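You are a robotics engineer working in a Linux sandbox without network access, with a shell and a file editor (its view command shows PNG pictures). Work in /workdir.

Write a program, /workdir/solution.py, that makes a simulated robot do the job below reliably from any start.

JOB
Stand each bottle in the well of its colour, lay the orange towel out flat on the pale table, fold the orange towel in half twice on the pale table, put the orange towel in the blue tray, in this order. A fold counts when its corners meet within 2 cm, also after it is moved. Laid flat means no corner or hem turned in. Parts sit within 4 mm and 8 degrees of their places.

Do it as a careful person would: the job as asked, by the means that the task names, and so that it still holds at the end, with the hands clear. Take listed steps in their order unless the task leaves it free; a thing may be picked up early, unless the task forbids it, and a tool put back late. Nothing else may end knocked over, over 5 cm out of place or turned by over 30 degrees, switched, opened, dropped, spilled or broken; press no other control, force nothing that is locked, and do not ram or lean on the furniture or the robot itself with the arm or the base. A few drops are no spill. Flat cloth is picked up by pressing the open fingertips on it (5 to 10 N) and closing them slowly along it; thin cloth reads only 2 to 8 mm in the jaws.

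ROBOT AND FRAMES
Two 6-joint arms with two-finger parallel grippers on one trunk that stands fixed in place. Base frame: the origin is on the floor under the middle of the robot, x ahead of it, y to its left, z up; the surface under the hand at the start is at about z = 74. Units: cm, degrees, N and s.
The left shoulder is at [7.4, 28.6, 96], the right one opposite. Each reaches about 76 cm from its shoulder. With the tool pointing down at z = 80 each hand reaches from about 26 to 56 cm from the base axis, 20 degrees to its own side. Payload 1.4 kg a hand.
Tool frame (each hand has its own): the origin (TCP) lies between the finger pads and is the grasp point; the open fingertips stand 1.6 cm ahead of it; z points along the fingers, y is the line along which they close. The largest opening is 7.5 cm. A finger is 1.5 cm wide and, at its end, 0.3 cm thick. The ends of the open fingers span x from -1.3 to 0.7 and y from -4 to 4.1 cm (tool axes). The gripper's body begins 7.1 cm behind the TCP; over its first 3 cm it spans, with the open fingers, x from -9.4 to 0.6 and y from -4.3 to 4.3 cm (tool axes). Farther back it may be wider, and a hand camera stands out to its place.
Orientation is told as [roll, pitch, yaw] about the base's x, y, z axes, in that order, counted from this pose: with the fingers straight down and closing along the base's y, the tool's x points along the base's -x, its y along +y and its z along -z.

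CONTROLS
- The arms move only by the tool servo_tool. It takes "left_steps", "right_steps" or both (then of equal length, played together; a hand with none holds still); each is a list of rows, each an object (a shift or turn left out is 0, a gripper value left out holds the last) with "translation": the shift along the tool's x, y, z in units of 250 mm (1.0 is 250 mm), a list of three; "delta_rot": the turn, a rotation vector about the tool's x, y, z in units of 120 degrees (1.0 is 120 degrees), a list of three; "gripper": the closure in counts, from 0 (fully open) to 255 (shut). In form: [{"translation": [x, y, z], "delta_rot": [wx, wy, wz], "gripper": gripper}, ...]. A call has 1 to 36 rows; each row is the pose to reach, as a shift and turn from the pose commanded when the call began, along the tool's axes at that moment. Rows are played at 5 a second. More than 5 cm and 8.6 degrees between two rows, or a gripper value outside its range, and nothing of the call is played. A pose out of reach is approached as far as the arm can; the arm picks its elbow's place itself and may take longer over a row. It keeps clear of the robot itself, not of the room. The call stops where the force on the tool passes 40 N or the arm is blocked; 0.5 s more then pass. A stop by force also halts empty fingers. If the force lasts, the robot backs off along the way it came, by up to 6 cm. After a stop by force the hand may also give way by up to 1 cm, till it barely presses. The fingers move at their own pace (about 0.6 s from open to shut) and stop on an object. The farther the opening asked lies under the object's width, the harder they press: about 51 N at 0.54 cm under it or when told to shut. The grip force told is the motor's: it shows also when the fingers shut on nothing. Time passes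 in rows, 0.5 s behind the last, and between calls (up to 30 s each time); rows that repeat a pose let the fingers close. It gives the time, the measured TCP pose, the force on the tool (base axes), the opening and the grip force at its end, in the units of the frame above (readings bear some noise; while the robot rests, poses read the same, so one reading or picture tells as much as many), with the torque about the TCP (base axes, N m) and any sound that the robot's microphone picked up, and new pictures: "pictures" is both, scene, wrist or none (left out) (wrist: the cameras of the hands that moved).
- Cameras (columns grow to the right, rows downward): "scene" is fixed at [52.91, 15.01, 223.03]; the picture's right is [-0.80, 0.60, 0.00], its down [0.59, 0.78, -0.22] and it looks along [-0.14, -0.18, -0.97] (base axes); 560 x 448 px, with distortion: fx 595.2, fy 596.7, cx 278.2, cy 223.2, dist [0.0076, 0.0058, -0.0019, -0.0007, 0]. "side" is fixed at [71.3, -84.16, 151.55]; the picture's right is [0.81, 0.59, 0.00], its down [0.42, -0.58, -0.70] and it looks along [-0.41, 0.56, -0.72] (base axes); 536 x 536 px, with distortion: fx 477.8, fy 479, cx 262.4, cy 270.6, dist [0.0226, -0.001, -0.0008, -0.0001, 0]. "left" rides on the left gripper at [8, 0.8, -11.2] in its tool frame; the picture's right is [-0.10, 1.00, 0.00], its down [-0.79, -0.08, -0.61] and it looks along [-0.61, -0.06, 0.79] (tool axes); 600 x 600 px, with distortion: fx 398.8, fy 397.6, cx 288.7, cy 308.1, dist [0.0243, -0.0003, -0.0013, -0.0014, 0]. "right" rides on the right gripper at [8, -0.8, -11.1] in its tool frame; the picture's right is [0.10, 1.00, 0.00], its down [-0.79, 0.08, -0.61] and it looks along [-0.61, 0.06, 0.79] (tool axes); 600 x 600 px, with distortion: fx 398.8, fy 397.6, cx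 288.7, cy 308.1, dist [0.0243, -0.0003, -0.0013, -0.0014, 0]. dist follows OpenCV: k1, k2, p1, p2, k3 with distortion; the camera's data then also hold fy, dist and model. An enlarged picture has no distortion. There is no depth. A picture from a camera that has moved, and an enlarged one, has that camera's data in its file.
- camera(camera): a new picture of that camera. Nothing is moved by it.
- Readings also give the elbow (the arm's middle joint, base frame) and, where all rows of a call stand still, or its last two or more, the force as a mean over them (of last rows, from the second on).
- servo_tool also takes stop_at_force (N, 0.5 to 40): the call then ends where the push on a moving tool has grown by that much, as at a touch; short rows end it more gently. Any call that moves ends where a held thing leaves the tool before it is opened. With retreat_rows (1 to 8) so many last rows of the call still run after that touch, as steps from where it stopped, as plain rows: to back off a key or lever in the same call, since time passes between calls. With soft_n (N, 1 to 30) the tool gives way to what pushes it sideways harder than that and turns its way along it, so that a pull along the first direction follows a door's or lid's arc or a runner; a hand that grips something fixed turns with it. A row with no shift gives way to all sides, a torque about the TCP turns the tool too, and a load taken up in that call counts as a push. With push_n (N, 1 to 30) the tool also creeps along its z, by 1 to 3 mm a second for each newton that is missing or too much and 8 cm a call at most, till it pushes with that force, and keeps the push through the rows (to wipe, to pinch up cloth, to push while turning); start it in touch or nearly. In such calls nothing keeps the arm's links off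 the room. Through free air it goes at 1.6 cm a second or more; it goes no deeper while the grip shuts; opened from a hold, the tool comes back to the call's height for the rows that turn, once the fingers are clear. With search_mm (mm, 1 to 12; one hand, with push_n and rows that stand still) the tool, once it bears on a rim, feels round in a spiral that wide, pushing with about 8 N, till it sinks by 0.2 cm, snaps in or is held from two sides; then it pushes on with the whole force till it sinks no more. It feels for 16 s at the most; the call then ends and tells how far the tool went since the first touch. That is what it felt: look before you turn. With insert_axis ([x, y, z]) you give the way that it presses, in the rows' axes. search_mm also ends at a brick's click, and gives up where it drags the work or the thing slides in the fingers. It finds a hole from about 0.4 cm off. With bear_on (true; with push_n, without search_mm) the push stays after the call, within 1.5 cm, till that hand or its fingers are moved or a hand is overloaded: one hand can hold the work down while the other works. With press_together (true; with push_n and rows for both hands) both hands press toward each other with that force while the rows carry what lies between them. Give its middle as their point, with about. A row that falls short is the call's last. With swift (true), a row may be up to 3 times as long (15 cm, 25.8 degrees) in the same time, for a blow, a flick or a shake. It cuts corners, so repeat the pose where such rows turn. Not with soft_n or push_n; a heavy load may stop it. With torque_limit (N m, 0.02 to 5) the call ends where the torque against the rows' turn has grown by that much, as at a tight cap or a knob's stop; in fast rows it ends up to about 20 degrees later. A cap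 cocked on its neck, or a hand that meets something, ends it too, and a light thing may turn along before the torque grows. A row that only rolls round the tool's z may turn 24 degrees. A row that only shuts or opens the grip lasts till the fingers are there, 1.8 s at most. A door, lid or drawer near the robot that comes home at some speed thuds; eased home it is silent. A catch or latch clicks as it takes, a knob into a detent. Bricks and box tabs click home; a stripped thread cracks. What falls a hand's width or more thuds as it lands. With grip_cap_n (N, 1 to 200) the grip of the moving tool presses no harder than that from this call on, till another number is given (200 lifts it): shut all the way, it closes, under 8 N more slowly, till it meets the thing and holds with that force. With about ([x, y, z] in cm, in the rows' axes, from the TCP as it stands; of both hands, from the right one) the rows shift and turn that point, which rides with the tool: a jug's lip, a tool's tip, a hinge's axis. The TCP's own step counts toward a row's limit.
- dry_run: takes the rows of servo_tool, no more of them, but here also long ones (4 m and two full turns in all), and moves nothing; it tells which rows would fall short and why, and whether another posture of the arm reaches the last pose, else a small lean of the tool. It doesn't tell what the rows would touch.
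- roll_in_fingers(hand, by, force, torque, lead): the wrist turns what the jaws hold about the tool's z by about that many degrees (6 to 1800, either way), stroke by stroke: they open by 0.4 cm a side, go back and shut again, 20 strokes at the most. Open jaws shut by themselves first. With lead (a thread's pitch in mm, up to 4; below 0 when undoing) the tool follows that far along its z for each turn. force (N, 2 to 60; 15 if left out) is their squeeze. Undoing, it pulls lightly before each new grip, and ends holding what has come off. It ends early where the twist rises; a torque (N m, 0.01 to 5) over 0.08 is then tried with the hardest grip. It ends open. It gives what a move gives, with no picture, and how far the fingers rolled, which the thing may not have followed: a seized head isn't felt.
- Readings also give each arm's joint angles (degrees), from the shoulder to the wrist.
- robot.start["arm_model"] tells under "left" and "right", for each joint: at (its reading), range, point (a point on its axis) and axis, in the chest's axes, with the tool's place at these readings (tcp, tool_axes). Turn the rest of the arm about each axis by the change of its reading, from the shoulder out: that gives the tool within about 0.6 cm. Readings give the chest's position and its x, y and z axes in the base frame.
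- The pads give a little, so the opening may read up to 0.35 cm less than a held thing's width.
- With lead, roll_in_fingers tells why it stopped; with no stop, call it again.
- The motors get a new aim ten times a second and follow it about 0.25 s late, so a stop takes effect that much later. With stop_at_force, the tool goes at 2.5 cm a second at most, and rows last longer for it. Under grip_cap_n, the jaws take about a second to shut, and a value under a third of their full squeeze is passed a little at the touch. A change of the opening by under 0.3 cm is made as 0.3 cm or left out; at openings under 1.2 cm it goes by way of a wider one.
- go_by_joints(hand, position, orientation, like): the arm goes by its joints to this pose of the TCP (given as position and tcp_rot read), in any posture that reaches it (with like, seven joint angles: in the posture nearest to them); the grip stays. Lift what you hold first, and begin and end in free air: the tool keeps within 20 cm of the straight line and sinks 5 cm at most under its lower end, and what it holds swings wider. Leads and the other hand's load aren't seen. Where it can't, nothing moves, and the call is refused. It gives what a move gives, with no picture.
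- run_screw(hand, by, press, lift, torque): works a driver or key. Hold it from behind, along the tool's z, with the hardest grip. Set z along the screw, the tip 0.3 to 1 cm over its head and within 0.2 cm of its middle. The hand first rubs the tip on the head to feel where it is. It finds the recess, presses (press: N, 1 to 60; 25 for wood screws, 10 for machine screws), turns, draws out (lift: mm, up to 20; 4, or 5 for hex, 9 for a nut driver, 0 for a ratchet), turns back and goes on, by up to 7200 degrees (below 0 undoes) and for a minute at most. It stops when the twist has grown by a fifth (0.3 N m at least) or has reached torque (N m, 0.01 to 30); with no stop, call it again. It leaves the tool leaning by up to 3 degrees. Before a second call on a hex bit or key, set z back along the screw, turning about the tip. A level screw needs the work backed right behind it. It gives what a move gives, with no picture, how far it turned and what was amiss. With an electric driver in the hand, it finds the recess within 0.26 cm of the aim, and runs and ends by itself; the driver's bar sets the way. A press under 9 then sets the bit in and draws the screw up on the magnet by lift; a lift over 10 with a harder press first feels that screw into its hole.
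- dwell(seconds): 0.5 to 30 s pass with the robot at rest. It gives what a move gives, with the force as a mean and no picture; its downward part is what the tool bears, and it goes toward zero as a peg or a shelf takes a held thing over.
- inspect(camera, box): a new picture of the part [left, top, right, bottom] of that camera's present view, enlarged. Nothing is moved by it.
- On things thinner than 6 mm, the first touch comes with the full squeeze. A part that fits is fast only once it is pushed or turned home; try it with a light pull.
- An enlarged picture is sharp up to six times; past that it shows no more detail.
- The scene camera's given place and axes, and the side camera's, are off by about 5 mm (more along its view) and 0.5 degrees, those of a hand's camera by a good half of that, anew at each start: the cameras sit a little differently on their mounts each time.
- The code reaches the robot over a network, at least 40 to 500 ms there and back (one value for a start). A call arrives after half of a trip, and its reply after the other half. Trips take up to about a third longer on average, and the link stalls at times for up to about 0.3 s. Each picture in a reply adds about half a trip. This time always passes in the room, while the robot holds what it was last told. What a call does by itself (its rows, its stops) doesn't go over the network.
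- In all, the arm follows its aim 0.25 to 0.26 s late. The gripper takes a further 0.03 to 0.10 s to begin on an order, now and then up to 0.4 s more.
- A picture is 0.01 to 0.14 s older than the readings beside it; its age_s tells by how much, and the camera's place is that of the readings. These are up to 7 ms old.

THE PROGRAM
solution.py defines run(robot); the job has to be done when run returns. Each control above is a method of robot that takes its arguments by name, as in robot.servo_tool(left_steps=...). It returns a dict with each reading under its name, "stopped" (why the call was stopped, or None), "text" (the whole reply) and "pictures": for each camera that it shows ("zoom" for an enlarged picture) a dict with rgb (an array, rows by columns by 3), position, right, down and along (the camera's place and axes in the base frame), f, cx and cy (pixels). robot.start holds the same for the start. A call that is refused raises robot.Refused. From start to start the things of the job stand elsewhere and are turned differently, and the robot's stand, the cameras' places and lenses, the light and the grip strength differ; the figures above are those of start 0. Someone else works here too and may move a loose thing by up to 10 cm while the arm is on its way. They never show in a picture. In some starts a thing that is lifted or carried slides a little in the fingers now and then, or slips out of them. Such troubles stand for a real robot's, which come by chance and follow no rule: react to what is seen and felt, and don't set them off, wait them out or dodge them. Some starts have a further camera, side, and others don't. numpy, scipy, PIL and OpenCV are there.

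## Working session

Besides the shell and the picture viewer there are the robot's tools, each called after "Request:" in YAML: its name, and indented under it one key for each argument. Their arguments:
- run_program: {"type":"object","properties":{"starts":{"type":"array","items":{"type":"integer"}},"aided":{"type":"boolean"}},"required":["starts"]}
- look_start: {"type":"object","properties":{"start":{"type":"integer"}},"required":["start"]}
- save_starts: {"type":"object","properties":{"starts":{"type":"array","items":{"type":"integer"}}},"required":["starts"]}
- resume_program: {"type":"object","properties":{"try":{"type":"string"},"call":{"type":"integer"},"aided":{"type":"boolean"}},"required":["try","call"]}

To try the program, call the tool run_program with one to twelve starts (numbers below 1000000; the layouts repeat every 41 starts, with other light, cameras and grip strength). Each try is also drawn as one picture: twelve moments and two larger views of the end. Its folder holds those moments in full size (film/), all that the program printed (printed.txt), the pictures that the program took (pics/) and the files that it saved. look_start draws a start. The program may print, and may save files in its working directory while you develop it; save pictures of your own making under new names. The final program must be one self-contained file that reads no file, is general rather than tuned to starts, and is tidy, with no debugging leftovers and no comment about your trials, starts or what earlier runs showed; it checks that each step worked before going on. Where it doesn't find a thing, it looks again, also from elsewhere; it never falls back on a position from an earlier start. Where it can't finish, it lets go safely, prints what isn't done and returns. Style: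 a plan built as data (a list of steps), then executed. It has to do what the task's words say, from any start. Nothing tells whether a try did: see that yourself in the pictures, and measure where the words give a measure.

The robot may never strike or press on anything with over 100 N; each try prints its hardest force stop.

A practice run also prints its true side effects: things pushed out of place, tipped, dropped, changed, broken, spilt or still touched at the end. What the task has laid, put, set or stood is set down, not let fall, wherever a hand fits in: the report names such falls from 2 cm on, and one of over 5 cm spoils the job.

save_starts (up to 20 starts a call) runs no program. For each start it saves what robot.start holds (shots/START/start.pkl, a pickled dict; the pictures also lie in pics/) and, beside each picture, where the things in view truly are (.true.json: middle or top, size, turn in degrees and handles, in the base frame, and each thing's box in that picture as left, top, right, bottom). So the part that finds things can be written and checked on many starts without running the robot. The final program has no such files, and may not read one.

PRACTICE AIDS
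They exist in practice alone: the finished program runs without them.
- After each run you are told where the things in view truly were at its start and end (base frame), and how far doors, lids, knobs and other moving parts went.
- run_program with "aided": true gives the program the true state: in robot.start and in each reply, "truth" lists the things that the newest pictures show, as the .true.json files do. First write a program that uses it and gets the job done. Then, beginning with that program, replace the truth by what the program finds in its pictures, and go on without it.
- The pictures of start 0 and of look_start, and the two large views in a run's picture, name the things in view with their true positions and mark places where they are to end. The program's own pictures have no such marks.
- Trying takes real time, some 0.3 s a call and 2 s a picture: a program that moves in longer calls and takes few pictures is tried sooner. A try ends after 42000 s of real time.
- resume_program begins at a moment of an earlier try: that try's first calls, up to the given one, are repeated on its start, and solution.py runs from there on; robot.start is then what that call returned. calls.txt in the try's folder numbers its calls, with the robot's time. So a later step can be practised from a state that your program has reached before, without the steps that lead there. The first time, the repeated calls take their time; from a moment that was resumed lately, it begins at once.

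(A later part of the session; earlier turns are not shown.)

View /workdir/viz/a.jpg

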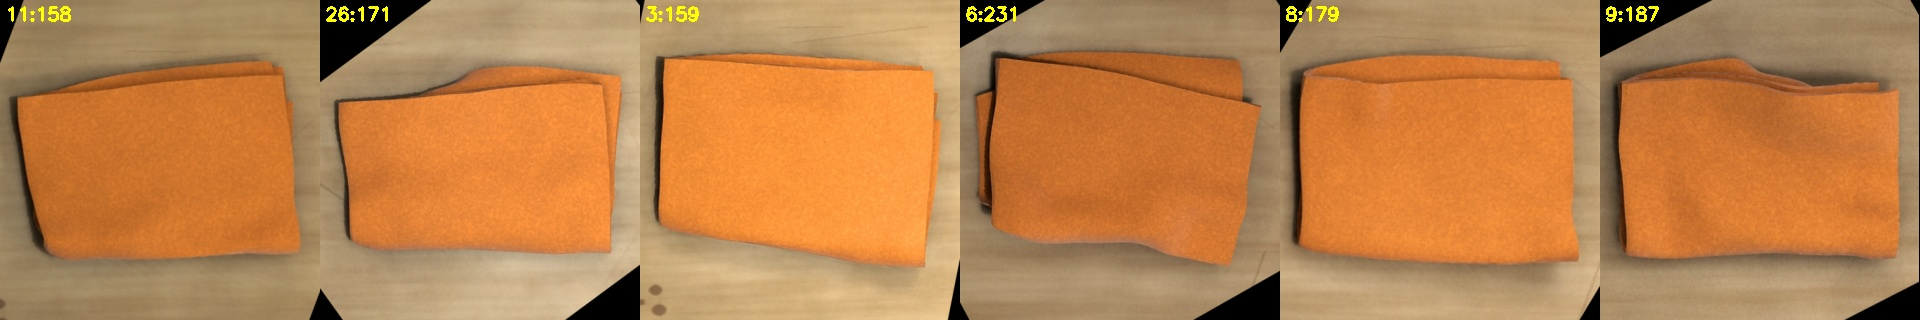

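```bash
cd /workdir; python3 dev/g.py 063; sed -n 398,425p src/p8_towel.py
```

```text
063_start11
   3 quart (  0.3  20.4 z 0.0) ( 12.3   2.6 z 2.0) ( 12.5   1.2 z 0.0)  pairs 12 20.4 34 1.5 23 21.4 14 12.6 | 13 12.6 24 22.8
   122 half L (  0.4   0.6 z 0.6) R ( -0.7  -0.8 z 0.1)
   131 half L (  0.4   0.6 z 0.6) R (  0.4   0.7 z 0.3)
   157 quart (  0.6  -2.9 z 0.1) ( -0.6  -0.8 z 1.5) ( -1.2   0.5 z 0.6)  pairs 12 3.0 34 1.4 23 2.5 14 1.3 | 13 0.9 24 3.9
   198 quart (  0.1  -1.6 z 0.0) ( -0.1  -0.5 z 1.7) ( -0.7   0.7 z 0.7)  pairs 12 1.6 34 1.3 23 1.1 14 0.9 | 13 0.5 24 2.3
063_start16
   3 quart (-10.0  20.2 z 0.1) ( 13.2  12.9 z 0.0) ( 10.2   5.9 z 0.0)  pairs 12 22.6 34 7.7 23 24.3 14 11.8 | 13 18.5 24 24.7
   62 quart (  6.3   8.4 z 0.5) ( 23.7  10.2 z 0.1) (  4.1  14.9 z 0.2)  pairs 12 10.5 34 20.1 23 17.4 14 15.4 | 13 25.8 24 6.8
   73 quart (  6.6   8.5 z 0.6) ( 24.1   8.9 z 0.0) (  4.1  14.9 z 0.2)  pairs 12 10.7 34 20.8 23 17.5 14 15.5 | 13 25.7 24 6.9
   122 quart ( 16.4 -18.0 z 0.8) (  6.4   0.5 z 3.6) ( 16.7   3.8 z 0.4)  pairs 12 24.4 34 10.8 23 21.1 14 17.1 | 13 6.4 24 21.8
063_start21
   3 quart ( -9.6  21.7 z 0.1) ( 13.4  14.1 z 0.0) (  9.4   7.0 z 0.0)  pairs 12 23.7 34 8.1 23 24.3 14 11.7 | 13 19.4 24 24.1
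   67 quart (-16.0   2.6 z 0.0) (-25.7   3.6 z 0.0) (-16.2  14.0 z 0.6)  pairs 12 16.3 34 14.0 23 9.7 14 21.4 | 13 25.9 24 11.3
   113 quart ( -8.8  -7.7 z 5.5) ( -3.0 -32.0 z 2.8) ( -3.1 -14.0 z 3.0)  pairs 12 11.7 34 18.0 23 25.0 14 14.3 | 13 32.1 24 8.5
   144 quart (  1.1 -16.4 z 1.2) (-21.6  -6.6 z 1.2) (-15.7  -9.5 z 0.0)  pairs 12 16.4 34 6.6 23 24.8 14 18.3 | 13 22.6 24 18.1
063_start22
   3 quart ( -8.7  19.7 z 0.0) ( 14.2  14.0 z 3.6) ( 11.1   4.2 z 0.0)  pairs 12 21.6 34 10.2 23 23.7 14 11.9 | 13 19.9 24 25.1
   138 quart ( -2.4 -10.6 z 4.1) ( 21.9  -1.3 z 0.9) (  3.5  -1.5 z 0.0)  pairs 12 10.9 34 18.4 23 26.1 14 3.8 | 13 21.9 24 10.9
063_start25
   3 quart (  2.1  21.7 z 0.2) ( 17.3   7.5 z 3.1) ( 12.1   1.1 z 0.0)  pairs 12 21.8 34 8.2 23 20.8 14 12.2 | 13 18.8 24 22.9
   60 quart ( -0.7  -0.2 z 0.0) ( -2.8  11.0 z 0.0) ( 16.4  12.6 z 1.3)  pairs 12 0.7 34 19.2 23 11.5 14 20.7 | 13 11.4 24 21.3
   125 quart ( -5.6  28.3 z 0.9) (-10.3  16.3 z 2.5) (-17.8  15.5 z 0.5)  pairs 12 28.9 34 7.5 23 12.9 14 23.6 | 13 19.3 24 17.7
063_start26
   3 quart ( -8.7  19.5 z 0.4) ( 15.6  10.1 z 0.0) ( 11.1   4.4 z 0.0)  pairs 12 21.3 34 7.2 23 26.1 14 12.0 | 13 18.6 24 24.9
   134 half L (  0.3   0.3 z 1.4) R (  1.0   0.4 z 0.5)
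   143 half L (  0.3   0.3 z 1.4) R (  0.9   0.5 z 0.5)
   170 quart ( -0.1   1.3 z 0.2) ( -2.7   1.1 z 1.1) ( -2.0   0.6 z 2.3)  pairs 12 1.3 34 0.9 23 2.6 14 2.1 | 13 2.9 24 2.0
063_start3
   3 quart ( 11.4  20.5 z 0.2) ( 18.5  -2.6 z 0.0) ( 11.3  -3.4 z 0.0)  pairs 12 23.4 34 7.3 23 24.1 14 11.8 | 13 18.7 24 23.9
   122 half L (  0.3   0.7 z 0.7) R (  0.8   0.6 z 0.9)
   131 half L (  0.4   0.7 z 0.7) R (  0.7   0.7 z 0.9)
   158 quart (  0.7  -0.7 z 0.0) ( -0.6   3.3 z 1.5) ( -1.3   3.7 z 0.9)  pairs 12 1.0 34 0.9 23 4.2 14 3.9 | 13 3.3 24 4.8
   199 quart (  0.5  -3.4 z 0.0) (  3.3  -2.7 z 0.8) (  0.6   0.2 z 1.2)  pairs 12 3.4 34 4.0 23 2.9 14 0.6 | 13 4.3 24 3.6
063_start4
   3 quart ( 12.9  19.0 z 0.2) ( 18.0  -4.9 z 1.2) ( 11.3  -4.7 z 0.0)  pairs 12 23.0 34 6.6 23 24.4 14 12.3 | 13 18.6 24 23.7
   57 quart (-11.1 -19.6 z 0.0) (-30.8  -7.7 z 0.4) (-19.0 -11.5 z 2.2)  pairs 12 22.6 34 12.4 23 23.0 14 22.2 | 13 31.7 24 11.3
   116 quart ( 19.8  -5.4 z 1.8) (  2.8  -4.6 z 0.0) ( -4.4  -5.5 z 0.0)  pairs 12 20.5 34 7.3 23 17.0 14 7.0 | 13 5.4 24 24.2
   162 half L (-36.6   5.5 z 0.4) R (-15.8 -15.6 z 2.9)
063_start5
   3 quart (-10.0  20.4 z 0.1) ( 14.0  12.3 z 0.0) ( 10.4   5.9 z 0.0)  pairs 12 22.7 34 7.3 23 25.4 14 11.9 | 13 18.6 24 25.0
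063_start6
   3 quart ( -7.9  19.9 z 0.1) ( 14.2  13.4 z 3.8) ( 11.2   5.2 z 0.0)  pairs 12 21.4 34 8.8 23 23.0 14 12.3 | 13 19.6 24 24.1
   68 quart ( 20.9  15.0 z 1.4) ( -0.2   8.0 z 2.4) ( -5.9  -4.3 z 0.0)  pairs 12 25.7 34 13.6 23 22.2 14 7.3 | 13 8.0 24 33.1
   101 quart ( 19.0  -7.4 z 0.1) (  1.7   3.4 z 0.1) (-10.0  -7.6 z 0.1)  pairs 12 20.4 34 16.0 23 20.4 14 12.5 | 13 3.8 24 29.0
   196 half L (  0.5  -0.5 z 1.2) R (  0.4  -0.2 z 0.5)
   205 half L (  0.6  -0.5 z 1.2) R (  0.2  -0.3 z 0.5)
   230 quart (  1.5  -3.4 z 2.4) ( -0.3  -3.0 z 0.0) ( -0.4  -1.7 z 0.5)  pairs 12 3.7 34 1.3 23 1.9 14 1.8 | 13 3.1 24 2.5
063_start8
   3 quart ( -7.1  20.2 z 0.1) ( 13.3  12.2 z 4.8) ( 11.1   2.6 z 0.0)  pairs 12 21.4 34 9.8 23 21.9 14 11.4 | 13 18.1 24 25.2
   143 half L (  0.5   0.4 z 0.7) R (  0.7   0.4 z 0.3)
   152 half L (  0.4   0.4 z 0.7) R (  0.5   0.2 z 0.5)
   178 quart (  0.1   2.3 z 0.4) ( -1.2   3.7 z 1.3) ( -0.3   2.1 z 1.7)  pairs 12 2.3 34 1.8 23 1.9 14 2.1 | 13 3.9 24 0.4
   222 quart ( -0.7   2.4 z 0.4) (  0.2   2.2 z 1.6) (  1.3   0.5 z 1.8)  pairs 12 2.5 34 2.0 23 0.9 14 1.4 | 13 2.2 24 2.8
   231 quart ( -0.7   2.5 z 0.4) (  0.2   2.3 z 1.6) (  1.2   0.5 z 1.8)  pairs 12 2.6 34 2.1 23 0.8 14 1.3 | 13 2.3 24 2.7
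063_start9
   3 quart ( -2.4  21.0 z 0.0) ( 17.0   9.6 z 2.9) ( 12.0   2.5 z 0.0)  pairs 12 21.2 34 8.6 23 22.5 14 12.3 | 13 19.5 24 23.5
   59 quart ( -1.2 -11.0 z 3.6) ( 23.0   3.5 z 2.7) (  8.0   1.4 z 0.1)  pairs 12 11.0 34 15.1 23 28.2 14 8.1 | 13 23.3 24 15.4
   152 half L (  0.9   0.6 z 0.5) R (  1.6   0.3 z 0.7)
   161 half L (  0.9   0.7 z 0.5) R (  1.4   0.3 z 0.7)
   186 quart ( -2.7  -0.1 z 0.0) ( -1.4   4.0 z 1.7) (  0.0   3.7 z 3.1)  pairs 12 2.7 34 1.4 23 4.3 14 3.7 | 13 4.2 24 4.7
   229 quart ( -0.5   2.4 z 0.0) (  0.9  -0.4 z 1.1) (  2.3  -0.7 z 1.3)  pairs 12 2.4 34 1.4 23 3.1 14 2.4 | 13 1.0 24 4.2


def flatten_towel(rig, room):
    """Hanging free opens one end of the towel, so it is laid out one way and then the other."""
    lane, edge = plan_lane(room.obstacles())[1], room.laid != "folded" and open_edge(room.towel)
    room.tries["edge"] += 1
    if edge and room.tries["edge"] == 2:
        slide_towel(rig, room, edge_between(*edge), [0], [6],
                    [((5, aside), (5, -aside)) for aside in (11, 9)])
        survey_towel(rig, room)
        return
    if edge and room.tries["edge"] < 5:
        yaws, span = lift_edge(rig, room, lane, edge)
        lay_out = draw_out if room.laid is shake_out else shake_out
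    else:
        unfolding, room.laid = room.laid == "folded", None
        yaws, span = take_short_edge(rig, room, lane, unfolding)
        lay_out = shake_out
    room.laid, room.tries["edge"] = lay_out, 0
    lay_out(rig, room, lane, yaws, span)
    dbg("LAID", lay_out.__name__)  #dbg
    survey_towel(rig, room)


def lies_flat(room):
    sharp = [corner for corner in find_corners(room.towel) if corner.flaw < 8]
    return len(sharp) == 4 and has_size(room, WHOLE_WIDTH, WHOLE_LENGTH, 1.2)
```

```bash
cd /workdir; cat > dev/s2.py <<'E'
#!/usr/bin/env python3
# s2.py cols size run:first:last ... [-- names]
import sys;sys.path.insert(0,'/workdir/dev')
from s import *
a=sys.argv[3:];names=a[a.index('--')+1:] if '--' in a else [];a=a[:a.index('--')] if '--' in a else a
I=[(r.split('start')[1]+':%d%s'%(n,k[0]),im) for r,f,l in (x.split(':') for x in a) for n,im,k in items(r,int(f),int(l),names)]
montage([i[1] for i in I],int(sys.argv[1]),'/workdir/viz/a.jpg',[i[0] for i in I],int(sys.argv[2]));print(len(I))
E
python3 dev/s2.py 8 250 063_start11:130:158 063_start3:130:159 063_start8:151:179 063_start9:160:187; for s in 11 3 8 9 26 6; do grep -E "plan middle|pinned" runs/063_start$s/log.txt | tail -2 | cut -c1-260; done
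```

```text
40
[132 247s] plan middle 2.07 [ 41.39 -15.32  74.  ] {'left': (np.float64(-89.0), array([ 0.  , -0.31, -0.95])), 'right': (np.float64(-89.0), array([-0.01,  0.5 , -0.87]))}
[143 264s] pinned {'left': array([0.42, 7.3 , 0.38]), 'right': array([ 0.01, -6.92,  0.88])} [0.87, 1.1]
[132 256s] plan middle 3.69 [ 42.03 -16.66  74.  ] {'left': (np.float64(-93.0), array([-0.02, -0.41, -0.91])), 'right': (np.float64(-93.0), array([ 0.02,  0.41, -0.91]))}
[144 275s] pinned {'left': array([0.26, 7.31, 0.66]), 'right': array([ 0.  , -6.71,  0.5 ])} [1.04, 1.05]
[153 262s] plan middle 2.16 [ 42.19 -18.43  74.  ] {'left': (np.float64(-86.0), array([ 0.03, -0.41, -0.91])), 'right': (np.float64(-86.0), array([-0.03,  0.41, -0.91]))}
[164 278s] pinned {'left': array([0.22, 7.18, 0.92]), 'right': array([ 0.19, -6.62,  0.67])} [0.82, 0.88]
[162 330s] plan middle 2.8 [ 41.3  -18.36  74.  ] {'left': (np.float64(-89.0), array([ 0.01, -0.41, -0.91])), 'right': (np.float64(-89.0), array([-0.01,  0.41, -0.91]))}
[172 348s] pinned {'left': array([0.28, 7.39, 1.21]), 'right': array([ 0.28, -6.85,  0.83])} [0.86, 0.88]
[144 274s] plan middle 1.82 [ 41.24 -12.05  74.  ] {'left': (np.float64(-89.0), array([ 0.  , -0.21, -0.98])), 'right': (np.float64(-89.0), array([-0.01,  0.5 , -0.87]))}
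[156 294s] pinned {'left': array([0.07, 7.96, 0.98]), 'right': array([ 0.35, -6.79,  1.05])} [0.98, 0.85]
[206 382s] plan middle 2.61 [42.11 -8.71 74.  ] {'left': (np.float64(-93.0), array([-0.02, -0.41, -0.91])), 'right': (np.float64(-93.0), array([ 0.02,  0.41, -0.91]))}
[216 397s] pinned {'left': array([0.33, 7.57, 1.13]), 'right': array([ 0.1 , -6.93,  0.93])} [0.84, 0.8]
```

View /workdir/viz/a.jpg

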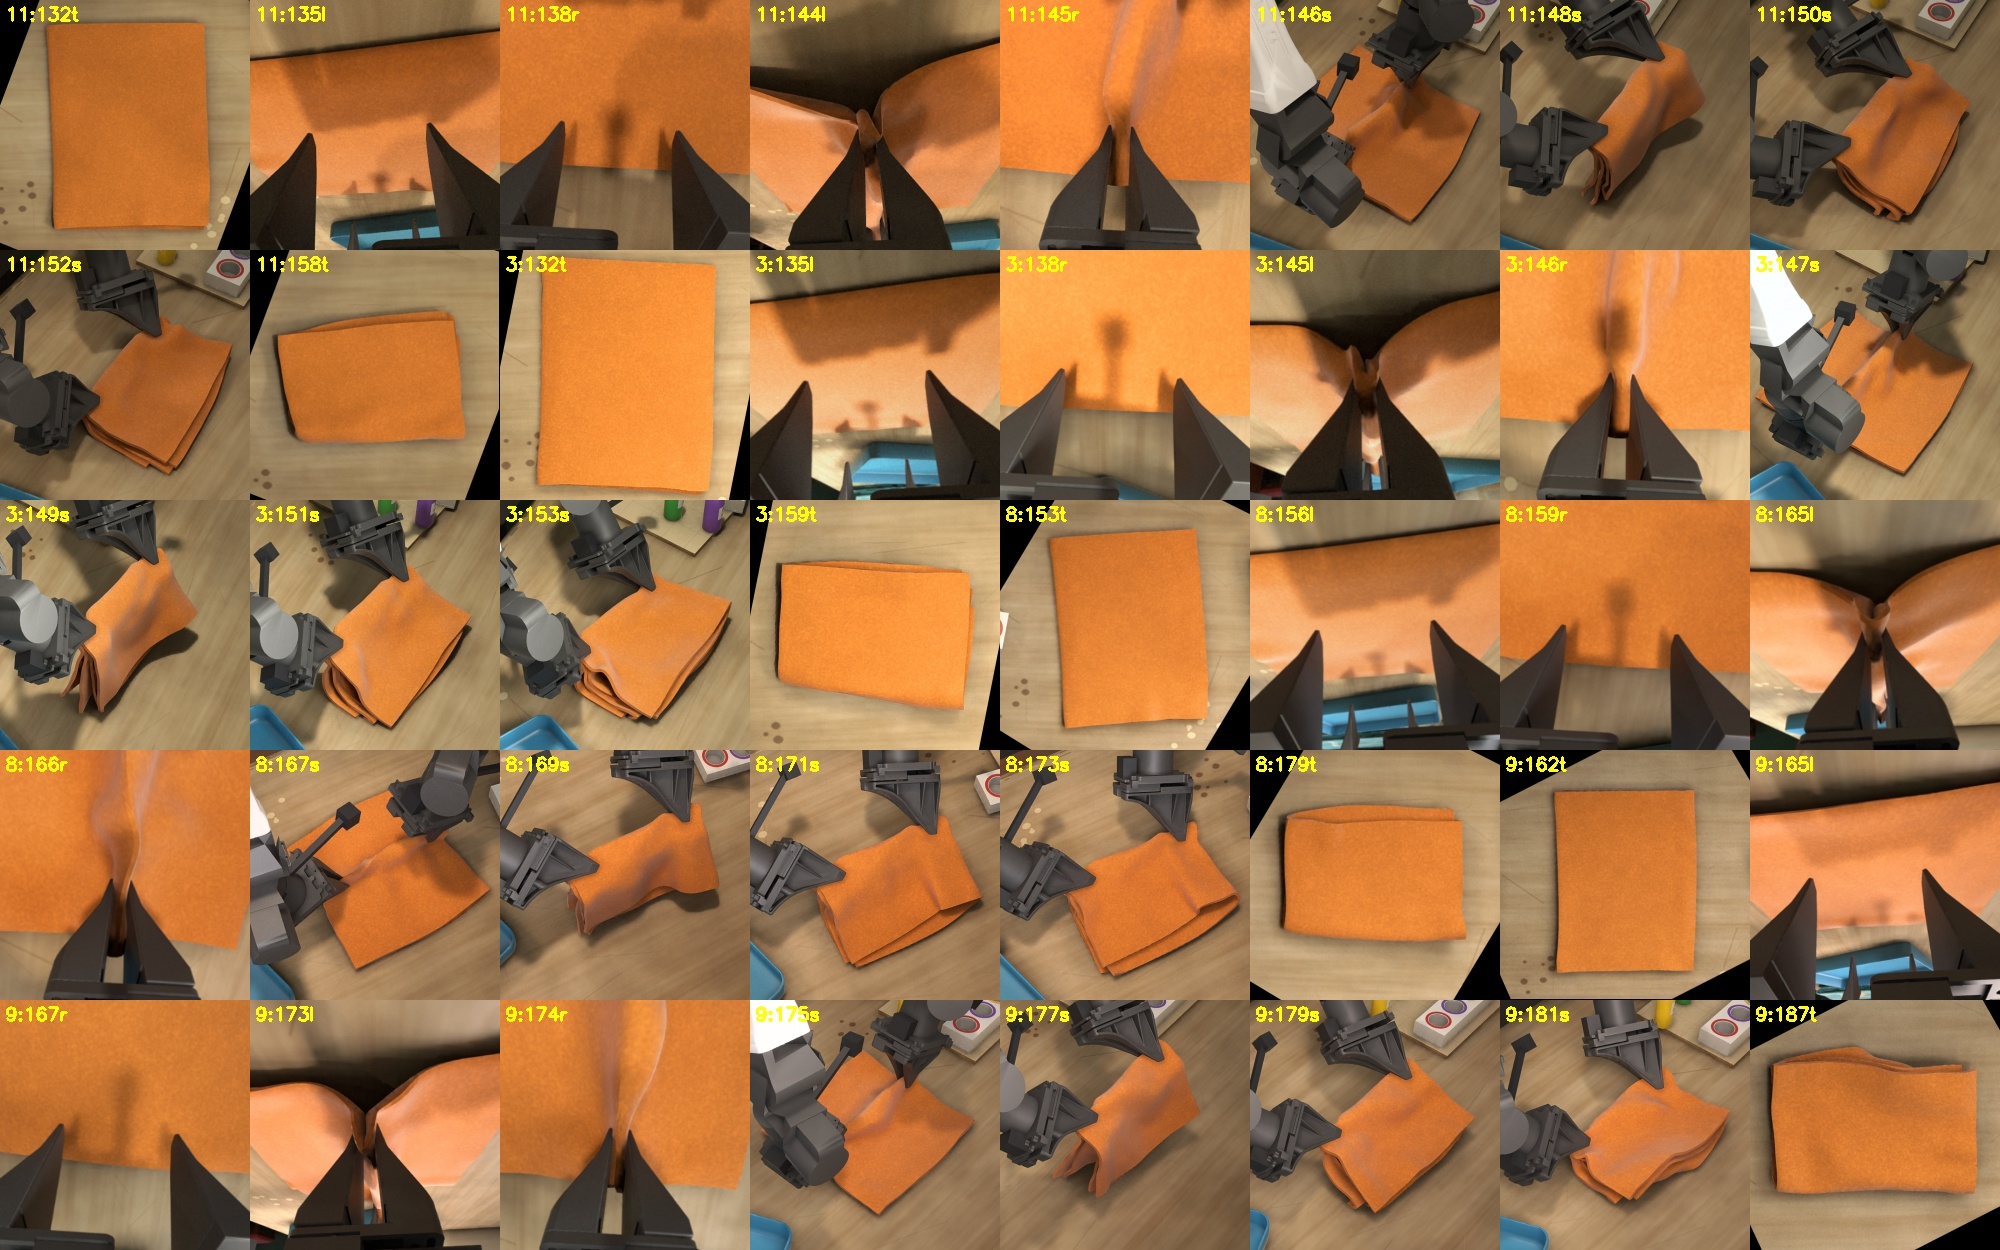

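```bash
cd /workdir; cat > dev/f7.py <<'E'
import sys,re,os,numpy as np
np.set_printoptions(precision=1,suppress=True,linewidth=220,floatmode='fixed',sign=' ')
for r in sys.argv[1:]:
    L=open(f'/workdir/runs/{r}/log.txt').read().split('\n');on=False;order=None;print(r)
    for i,l in enumerate(L):
        if 'STEP fold the towel in half again' in l:
            on=True
            p=[k for k in L[:i] if 'TRUE' in k][-1]
            c=np.array(re.search(r'TRUE \[(.*?)\]',p)[1].split(),float).reshape(4,3)
            near=np.argsort(c[:,0])[:2];far=np.argsort(c[:,0])[2:]
            near=near[np.argsort(-c[near,2])];far=far[np.argsort(c[far,2])]
            order=list(near)+list(far);print('   before',*c[order]-[0,0,74])
        if on and 'TRUE' in l:
            c=np.array(re.search(r'TRUE \[(.*?)\]',l)[1].split(),float).reshape(4,3)[order]
            print(l[:10],c[0]-[0,0,74],'rel',*(c[1:]-c[0]))
        if on and re.search('STEP put|spine|scoop|lay ',l): print('  ',l[:60])
E
python3 dev/f7.py 063_start{11,3,8,9,26,6}
```

```text
063_start11
   before [ 27.1 -27.0   1.1] [ 26.4 -26.6   0.8] [ 55.8 -26.6   0.5] [ 56.4 -27.0   1.1]
[146 264s] [ 30.5 -26.4   1.0] rel [-1.2  0.5 -0.1] [22.8  0.1 -0.5] [23.4 -0.1  0.2]
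[148 268s] [ 54.1 -26.7   2.4] rel [ 1.2  0.6 -1.9] [ 2.9  2.1 -1.2] [ 3.1  1.3  0.5]
[150 272s] [ 53.0 -26.7   0.3] rel [ 1.6  0.6  0.0] [ 3.0  2.2  0.0] [ 4.4  1.5  2.3]
[152 274s] [ 50.6 -26.8   0.4] rel [ 2.9  0.8 -0.1] [ 3.4  2.1  0.5] [ 2.1  1.4  1.4]
[158 281s] [ 50.4 -26.9   0.4] rel [ 2.9  0.8 -0.1] [ 3.3  2.0  0.5] [ 2.1  1.3  1.4]
   [158 281s] STEP put the towel in the tray 1
   [158 281s] spine 2.18 -102.73 [ 0.76 -0.4  -0.51]
[165 291s] [ 50.6 -27.0   0.4] rel [ 2.9  0.9 -0.1] [ 3.4  2.1  0.5] [ 2.1  1.4  1.4]
   [165 291s] scoop 1.81 -90.0 -20.17 [ 0.24  0.92 -0.31]
[179 311s] [ 47.7 -25.0   1.4] rel [ 1.4 -0.9 -0.3] [ 2.3  0.0  0.2] [ 1.1 -0.1  1.6]
[185 322s] [ 50.1 -17.2  24.7] rel [ 1.3 -1.1 -0.3] [ 2.2 -0.2 -0.1] [ 1.3  0.3  1.6]
   [185 322s] lay 17.5 50
[188 328s] [ 63.6 -54.4  24.7] rel [-0.5 -1.5 -0.4] [ 0.7 -2.0 -0.2] [ 0.9 -1.0  1.7]
[190 332s] [ 58.2 -55.0  14.9] rel [-0.4 -1.6 -0.4] [ 0.8 -2.0 -0.3] [ 1.0 -1.1  1.7]
[193 336s] [ 39.4 -58.4   3.5] rel [ 0.2 -1.8  0.0] [ 1.2 -2.1  0.1] [ 0.9 -1.0  1.7]
[199 344s] [ 38.5 -58.6   0.7] rel [ 0.4 -1.5  0.0] [ 1.2 -2.0  0.7] [ 0.4 -1.0  1.7]
063_start3
   before [ 25.4 -28.3   1.2] [ 24.8 -27.6   0.3] [ 54.1 -30.1   0.4] [ 54.8 -30.6   1.1]
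[147 275s] [ 29.0 -28.4   1.2] rel [-1.2  0.7 -0.9] [22.6 -1.3 -0.7] [23.2 -1.5 -0.1]
[149 280s] [ 50.2 -31.1   3.2] rel [ 3.2  0.2 -2.3] [ 6.0  1.6 -1.7] [ 5.8  0.6 -0.2]
[151 283s] [ 49.6 -31.2   0.3] rel [ 1.0  0.6  0.0] [ 5.1  1.2  0.0] [ 5.2  0.6  0.6]
[153 285s] [ 46.6 -30.9   0.3] rel [ 0.8  0.6  0.0] [ 4.5  1.5  1.2] [ 4.0  0.8  1.8]
[159 293s] [ 46.6 -30.9   0.3] rel [ 0.8  0.6  0.0] [ 4.6  1.5  0.9] [ 4.1  0.8  1.5]
   [159 293s] STEP put the towel in the tray 1
   [159 293s] spine 1.19 -111.93 [ 0.68 -0.52 -0.51]
[165 303s] [ 47.2 -31.1   0.3] rel [ 0.7  0.6  0.0] [ 4.7  1.5  0.4] [ 4.0  0.7  1.1]
   [165 303s] scoop 3.56 -90.0 -10.97 [ 0.22  0.9  -0.37]
[180 324s] [ 49.3 -27.5   0.3] rel [ 0.7  0.2  0.0] [ 3.9  1.5  1.9] [ 2.8  1.0  2.3]
[186 336s] [ 44.4 -23.0  17.9] rel [ 1.9 -0.5 -2.6] [ 2.9  0.8 -0.9] [ 6.1  2.3  2.6]
   [186 336s] lay 17.5 50
[189 342s] [ 56.2 -62.0  17.7] rel [-0.1 -1.4 -2.7] [ 1.5 -4.0 -2.0] [ 1.7 -4.6  1.7]
[191 346s] [ 54.9 -61.4   6.0] rel [ 0.3 -0.4 -2.0] [-0.6 -2.2 -0.5] [-1.6 -1.7  4.1]
[194 352s] [ 41.1 -59.3   0.7] rel [ 0.4 -3.4  0.0] [-0.2 -3.6  1.2] [-2.9 -0.3  1.0]
[200 359s] [ 41.1 -59.3   0.7] rel [ 0.4 -3.4  0.0] [-0.2 -3.6  1.2] [-2.8 -0.6  0.8]
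   [200 359s] STEP lay the towel out flat 3
063_start8
   before [ 28.4 -29.9   0.8] [ 28.2 -29.4   0.3] [ 57.6 -27.0   0.5] [ 58.0 -27.4   1.2]
[167 278s] [ 32.9 -29.7   0.7] rel [-0.4  0.4 -0.4] [20.4  2.2 -0.1] [ 20.8   1.8   0.5]
[169 282s] [ 53.3 -28.0   2.2] rel [ 3.7 -0.1 -0.6] [ 4.7  1.0 -0.2] [ 4.9  0.2  2.3]
[171 286s] [ 52.5 -28.2   0.3] rel [ 2.3 -0.1  0.3] [ 3.7  1.1  1.0] [ 3.1  0.6  1.3]
[173 288s] [ 49.6 -28.6   0.3] rel [ 2.2  0.0  0.3] [ 3.6  1.3  1.5] [ 2.1  0.5  2.0]
[179 295s] [ 49.6 -28.7   0.3] rel [ 2.3  0.0  0.4] [ 3.7  1.3  1.3] [ 2.1  0.4  1.7]
   [179 295s] STEP put the towel in the tray 1
   [179 295s] spine 2.05 -105.92 [ 0.73 -0.45 -0.51]
[186 305s] [ 50.2 -28.8   0.3] rel [ 2.3  0.0  0.3] [ 3.6  1.3  1.4] [ 2.1  0.4  1.7]
   [186 305s] scoop 2.2 -90.0 -16.98 [ 0.19  0.91 -0.37]
[201 323s] [ 48.9 -27.1   0.3] rel [ 2.0 -0.7  0.0] [ 3.4  0.5  1.4] [ 1.5  0.1  2.0]
[207 335s] [ 49.6 -19.8  21.7] rel [ 1.5 -0.9 -0.7] [ 2.5  0.3  0.1] [ 2.6  1.0  3.9]
   [207 335s] lay 17.5 50
[212 340s] [ 56.6 -54.3  22.2] rel [ 0.0 -1.7 -0.9] [ 1.3 -1.7 -0.1] [ 2.4 -1.8  3.9]
[214 344s] [ 51.2 -55.3  11.6] rel [-0.1 -1.6 -1.0] [ 1.4 -1.7 -0.2] [ 2.2 -2.0  3.6]
[217 349s] [ 35.4 -61.4   1.1] rel [ 1.5 -2.0 -0.1] [ 0.8 -2.1  1.3] [-0.6 -0.7  2.1]
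[223 354s] [ 35.5 -61.6   0.7] rel [ 1.6 -1.9  0.4] [ 0.7 -2.1  1.6] [-1.0 -1.0  1.8]
   [223 354s] STEP put the tray back 1
[232 369s] [ 32.1 -50.9   0.7] rel [ 1.6 -2.0  0.4] [ 0.8 -2.2  1.6] [-0.9 -0.9  1.8]
063_start9
   before [ 26.7 -29.8   1.0] [ 26.4 -28.4   0.3] [ 55.7 -29.2   0.3] [ 56.4 -30.1   0.8]
[175 348s] [ 30.8 -30.0   0.9] rel [-1.5  1.5 -0.6] [21.2  1.1 -0.6] [21.7  0.1 -0.1]
[177 354s] [ 51.4 -30.1   2.3] rel [ 0.4  2.3 -2.0] [ 5.5  1.1  0.7] [ 7.3  0.1  2.2]
[179 358s] [ 51.7 -30.1   0.3] rel [-0.9  2.5  0.0] [ 3.9  1.6  0.5] [ 4.1  0.4  1.6]
[181 360s] [ 47.1 -29.4   0.3] rel [ 0.0  2.7  0.0] [ 3.9  1.3  1.8] [ 3.6 -0.1  2.8]
[187 369s] [ 47.2 -29.4   0.3] rel [-0.1  2.7  0.0] [ 4.0  1.3  1.7] [ 3.7 -0.1  3.1]
   [187 369s] STEP put the towel in the tray 1
   [187 369s] spine 2.3 -103.89 [ 0.75 -0.42 -0.51]
[194 382s] [ 47.4 -29.4   0.3] rel [-0.1  2.6  0.0] [ 4.2  1.3  1.6] [ 3.9 -0.1  2.5]
   [194 382s] scoop 3.39 -90.0 -9.01 [ 0.15  0.89 -0.44]
[208 402s] [ 49.1 -29.0   0.8] rel [-0.4  2.6 -0.5] [ 0.7  1.2  1.3] [ 0.2 -0.3  2.4]
[214 416s] [ 49.5 -21.9  21.9] rel [-0.4 -0.6 -1.5] [ 1.7  2.1  2.6] [ 1.2  0.9  4.1]
   [214 416s] lay 17.5 30
[219 421s] [ 51.3 -57.4  21.9] rel [-0.4 -0.5 -0.9] [ 3.1 -0.7  3.4] [ 1.7 -1.0  4.8]
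[221 427s] [ 46.9 -58.9  11.3] rel [-0.7 -0.7 -0.5] [ 2.6 -1.0  3.7] [ 1.3 -1.3  5.3]
[225 434s] [ 31.9 -66.8   0.7] rel [ 1.4 -1.8  0.2] [-0.1  0.1  2.7] [ 0.0  0.2  5.2]
[230 439s] [ 31.9 -66.9   0.7] rel [ 1.5 -1.9  0.0] [-1.0 -0.1  1.1] [-2.4 -0.4  1.3]
063_start26
   before [ 25.9 -23.8   1.4] [ 25.4 -22.9   0.9] [ 54.8 -22.9   0.3] [ 55.1 -23.2   1.7]
[159 294s] [ 30.2 -24.2   1.1] rel [-0.6  0.6 -0.3] [20.8  1.4 -0.8] [ 21.0   1.0   0.5]
[161 299s] [ 48.6 -25.4   3.4] rel [ 0.4  0.4 -0.8] [ 6.2  1.4  0.0] [ 8.0  0.7  1.5]
[163 302s] [ 52.0 -26.0   0.4] rel [ 0.6 -0.1 -0.1] [ 2.5  2.3  0.8] [ 2.3  1.5  2.3]
[165 304s] [ 49.3 -25.7   0.3] rel [ 1.3  0.1  0.2] [ 1.2  2.7  1.0] [ 0.7  1.8  2.2]
[171 313s] [ 49.3 -25.7   0.3] rel [ 1.3  0.1  0.2] [ 1.1  2.7  1.1] [ 0.6  2.0  2.3]
   [171 313s] STEP lay the towel out flat 3
063_start6
   before [ 27.8 -18.7   0.8] [ 28.1 -18.5   0.3] [ 57.7 -20.0   0.3] [ 57.2 -20.6   1.5]
[219 397s] [ 31.8 -19.3   0.8] rel [ 0.3  0.1 -0.5] [23.5 -0.4 -0.5] [21.8 -0.9  0.6]
[221 401s] [ 54.8 -20.3   2.6] rel [ 1.1  0.4 -0.4] [ 2.5  0.1 -1.9] [ 5.8 -1.0  3.1]
[223 404s] [ 55.0 -19.8   0.3] rel [ 1.3  0.0  0.4] [ 3.0 -0.5  0.0] [-0.5 -1.7  2.2]
[225 406s] [ 51.8 -19.4   0.3] rel [ 1.3  0.0  0.4] [ 3.1 -0.6  0.0] [-0.6 -1.7  2.5]
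[231 415s] [ 51.9 -19.4   0.3] rel [ 1.3  0.0  0.5] [ 3.0 -0.6  0.0] [-0.5 -1.8  2.4]
   [231 415s] STEP lay the towel out flat 3
```

```bash
cd /workdir; for r in 057 058 059 061 062; do python3 dev/g.py $r | awk '/^0/{print; next} /half/{h=$0; next} /quart/{ if ($1>20) { split($0,a,"pairs"); split(a[2],b," "); if (b[2]<7 && b[4]<7 && b[6]<7) { if (h!="") print h; h=""; print } } }'; done; sed -n '/^def fold_towel/,/^def has_size/p' src_bak062/p8_towel.py; grep -n "^SINGLE\|^DOUBLE\|^Grip" -A2 src_bak062/p8_towel.py
```

```text
057_start10
058_start10
059_start12
059_start13
   110 half L (  0.5   0.2 z 0.6) R (  0.3   0.4 z 0.5)
   134 quart (  0.4   0.2 z 0.6) (  0.3   1.5 z 2.2) ( -0.2  -0.3 z 1.6)  pairs 12 0.4 34 1.8 23 1.3 14 0.4 | 13 1.5 24 0.8
   154 quart (  0.2   0.5 z 0.5) (  0.4   2.1 z 2.3) (  0.9   0.1 z 1.8)  pairs 12 0.5 34 2.1 23 1.6 14 0.9 | 13 2.1 24 0.8
059_start14
059_start15
059_start17
059_start18
059_start2
   175 half L (  1.0  -0.2 z 0.9) R (  0.8  -0.1 z 0.5)
   199 quart (  1.1  -0.3 z 0.3) (  0.8   1.2 z 1.7) (  0.5  -1.2 z 2.5)  pairs 12 1.1 34 2.4 23 1.5 14 1.3 | 13 1.4 24 1.1
   216 quart (  0.8   0.2 z 0.4) (  0.3   1.5 z 1.8) (  0.1  -0.9 z 2.5)  pairs 12 0.8 34 2.4 23 1.4 14 0.9 | 13 1.5 24 1.3
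059_start7
   108 half L (  0.3  -0.1 z 0.9) R ( -0.7   0.1 z 0.6)
   132 quart (  0.2  -0.0 z 0.6) ( -0.4   1.0 z 2.6) ( -0.7  -0.8 z 2.2)  pairs 12 0.2 34 1.8 23 1.2 14 1.1 | 13 1.1 24 1.2
   149 quart (  0.2   0.1 z 0.7) ( -0.2   0.6 z 2.5) ( -0.1  -1.4 z 2.1)  pairs 12 0.2 34 2.0 23 0.6 14 1.4 | 13 0.6 24 1.6
061_start0
061_start1
   132 half L (  1.3  -1.6 z 0.4) R (  0.1   1.3 z 0.5)
   156 quart (  1.5  -1.6 z 0.1) (  0.8  -0.7 z 1.7) (  1.5   0.1 z 1.0)  pairs 12 2.2 34 1.1 23 1.1 14 1.5 | 13 1.1 24 1.7
061_start10
   141 half L (  1.2   0.4 z 0.2) R (  1.2   0.3 z 0.0)
   165 quart (  1.2   0.5 z 0.4) (  1.1   1.8 z 2.4) ( -0.3   0.5 z 2.3)  pairs 12 1.3 34 1.9 23 1.3 14 0.6 | 13 2.1 24 1.5
061_start12
061_start13
   144 half L (  0.6  -0.2 z 0.7) R ( -0.3   0.2 z 1.5)
   168 quart (  0.6  -0.2 z 0.5) (  0.4   1.8 z 1.8) ( -0.1  -0.4 z 2.3)  pairs 12 0.6 34 2.3 23 2.0 14 0.4 | 13 1.8 24 0.7
061_start14
061_start15
061_start17
061_start18
061_start19
   131 half L ( -1.1   1.8 z 0.9) R (  0.2   1.7 z 0.6)
   155 quart ( -1.0   1.7 z 0.5) ( -1.0   2.3 z 1.0) ( -1.7   1.1 z 2.5)  pairs 12 2.0 34 1.4 23 0.6 14 2.0 | 13 2.5 24 0.9
   194 quart (  0.1   1.7 z 0.0) (  1.2   2.6 z 0.1) (  0.8   1.8 z 1.7)  pairs 12 1.7 34 0.8 23 1.4 14 2.0 | 13 2.8 24 0.7
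061_start2
   141 half L ( -0.9   1.9 z 0.2) R (  0.8   1.7 z 0.5)
   165 quart ( -0.6   1.2 z 0.2) ( -0.3   1.8 z 0.8) ( -1.6   0.9 z 2.1)  pairs 12 1.4 34 1.6 23 0.6 14 1.8 | 13 1.8 24 1.0
061_start7
   129 half L ( -0.6   1.4 z 0.1) R (  0.3   1.5 z 0.6)
   153 quart ( -0.8   1.5 z 0.3) ( -0.0   1.8 z 1.5) ( -2.3  -0.2 z 2.0)  pairs 12 1.7 34 3.0 23 0.9 14 2.3 | 13 1.8 24 2.3
062_start10
   49 half L (  1.2   0.5 z 0.2) R (  1.1   0.3 z 0.1)
   74 quart (  1.3   0.4 z 0.4) (  1.2   2.2 z 2.2) ( -1.1   0.9 z 2.0)  pairs 12 1.4 34 2.7 23 1.8 14 1.4 | 13 2.5 24 2.4
   85 quart (  1.2   0.4 z 0.5) (  1.2   2.2 z 2.2) ( -0.9   0.9 z 2.0)  pairs 12 1.3 34 2.5 23 1.8 14 1.3 | 13 2.5 24 2.2
   126 quart (  0.3   1.2 z 0.6) (  1.2   2.2 z 2.5) ( -1.0   0.4 z 2.9)  pairs 12 1.2 34 2.8 23 1.3 14 1.1 | 13 2.5 24 1.6
def fold_towel(rig, room, fold):
    """Lay the near edge on the far one."""
    sheet, obstacles, grip = fit_sheet(room.towel), room.obstacles(), fold.grip
    near, width = edge_between(*sheet.corners[:2]), max(sheet.sides[0], sheet.sides[2] - 0.5)
    yaws, holds = take_edge(rig, room, sheet.corners[:2], grip,
                            Pose(placed(near, [22, 0, 0]), near.R), grip.splay)
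    over, span, thick = partial(station, yaws), taut_span(width, holds, grip), grip.layers * LAYER

    def ending(short):
        return edge_between(*(
            placed(far, holds[hand] * [-1, 1, 0] + [-by, fold.aside + side * width / 2, 0])
            for (hand, side), by in zip(HANDS.items(), short)))

    def arc(line, path):
        return [over(line, ahead, height, span, share * grip.splay, 25) for ahead, height, share in path]

    carry(rig, arc(near, fold.rise), obstacles, speed=12)
    far = find_far_edge(glance(rig, near, thick), near, sheet.sides[2] + 0.3)
    dbg("far edge", local(near, far.p), bearing(far.R[:, 0]) - bearing(near.R[:, 0]), holds)  #dbg
    dbg_side(rig)  #dbg
    carry(rig, arc(ending(np.add(fold.short, 2)), fold.fall), obstacles, speed=10)
    # The crease rolls on by half of the way that the hands go.
    behind = find_crease(glance(rig, near, 2 * thick), far, width, fold.depths)
    end = ending(fold.short - np.clip(fold.gain * behind, -2, 3))
    carry(rig, [over(end, 0, 0.8 + 2 * thick, min(span, hand_span(rig)), grip.splay, 25)],
          obstacles, speed=5)
    dbg_hold(rig)  #dbg
    let_go(rig, {hand: far.R @ heading(side * grip.splay) for hand, side in HANDS.items()},
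           obstacles, (2.2, 3.3))
    room.packet_facing = 0.0
    survey_towel(rig, room, 2 * thick)


def has_size(room, across, ahead, ragged=2.4):
8:Grip = namedtuple("Grip", "layers depth opening splay tilt")
9:SINGLE, DOUBLE = Grip(1, 3.5, 5.8, SPLAY, 1.5), Grip(2, 4.6, 6.7, 12.0, 6.5)
10-
11-
```

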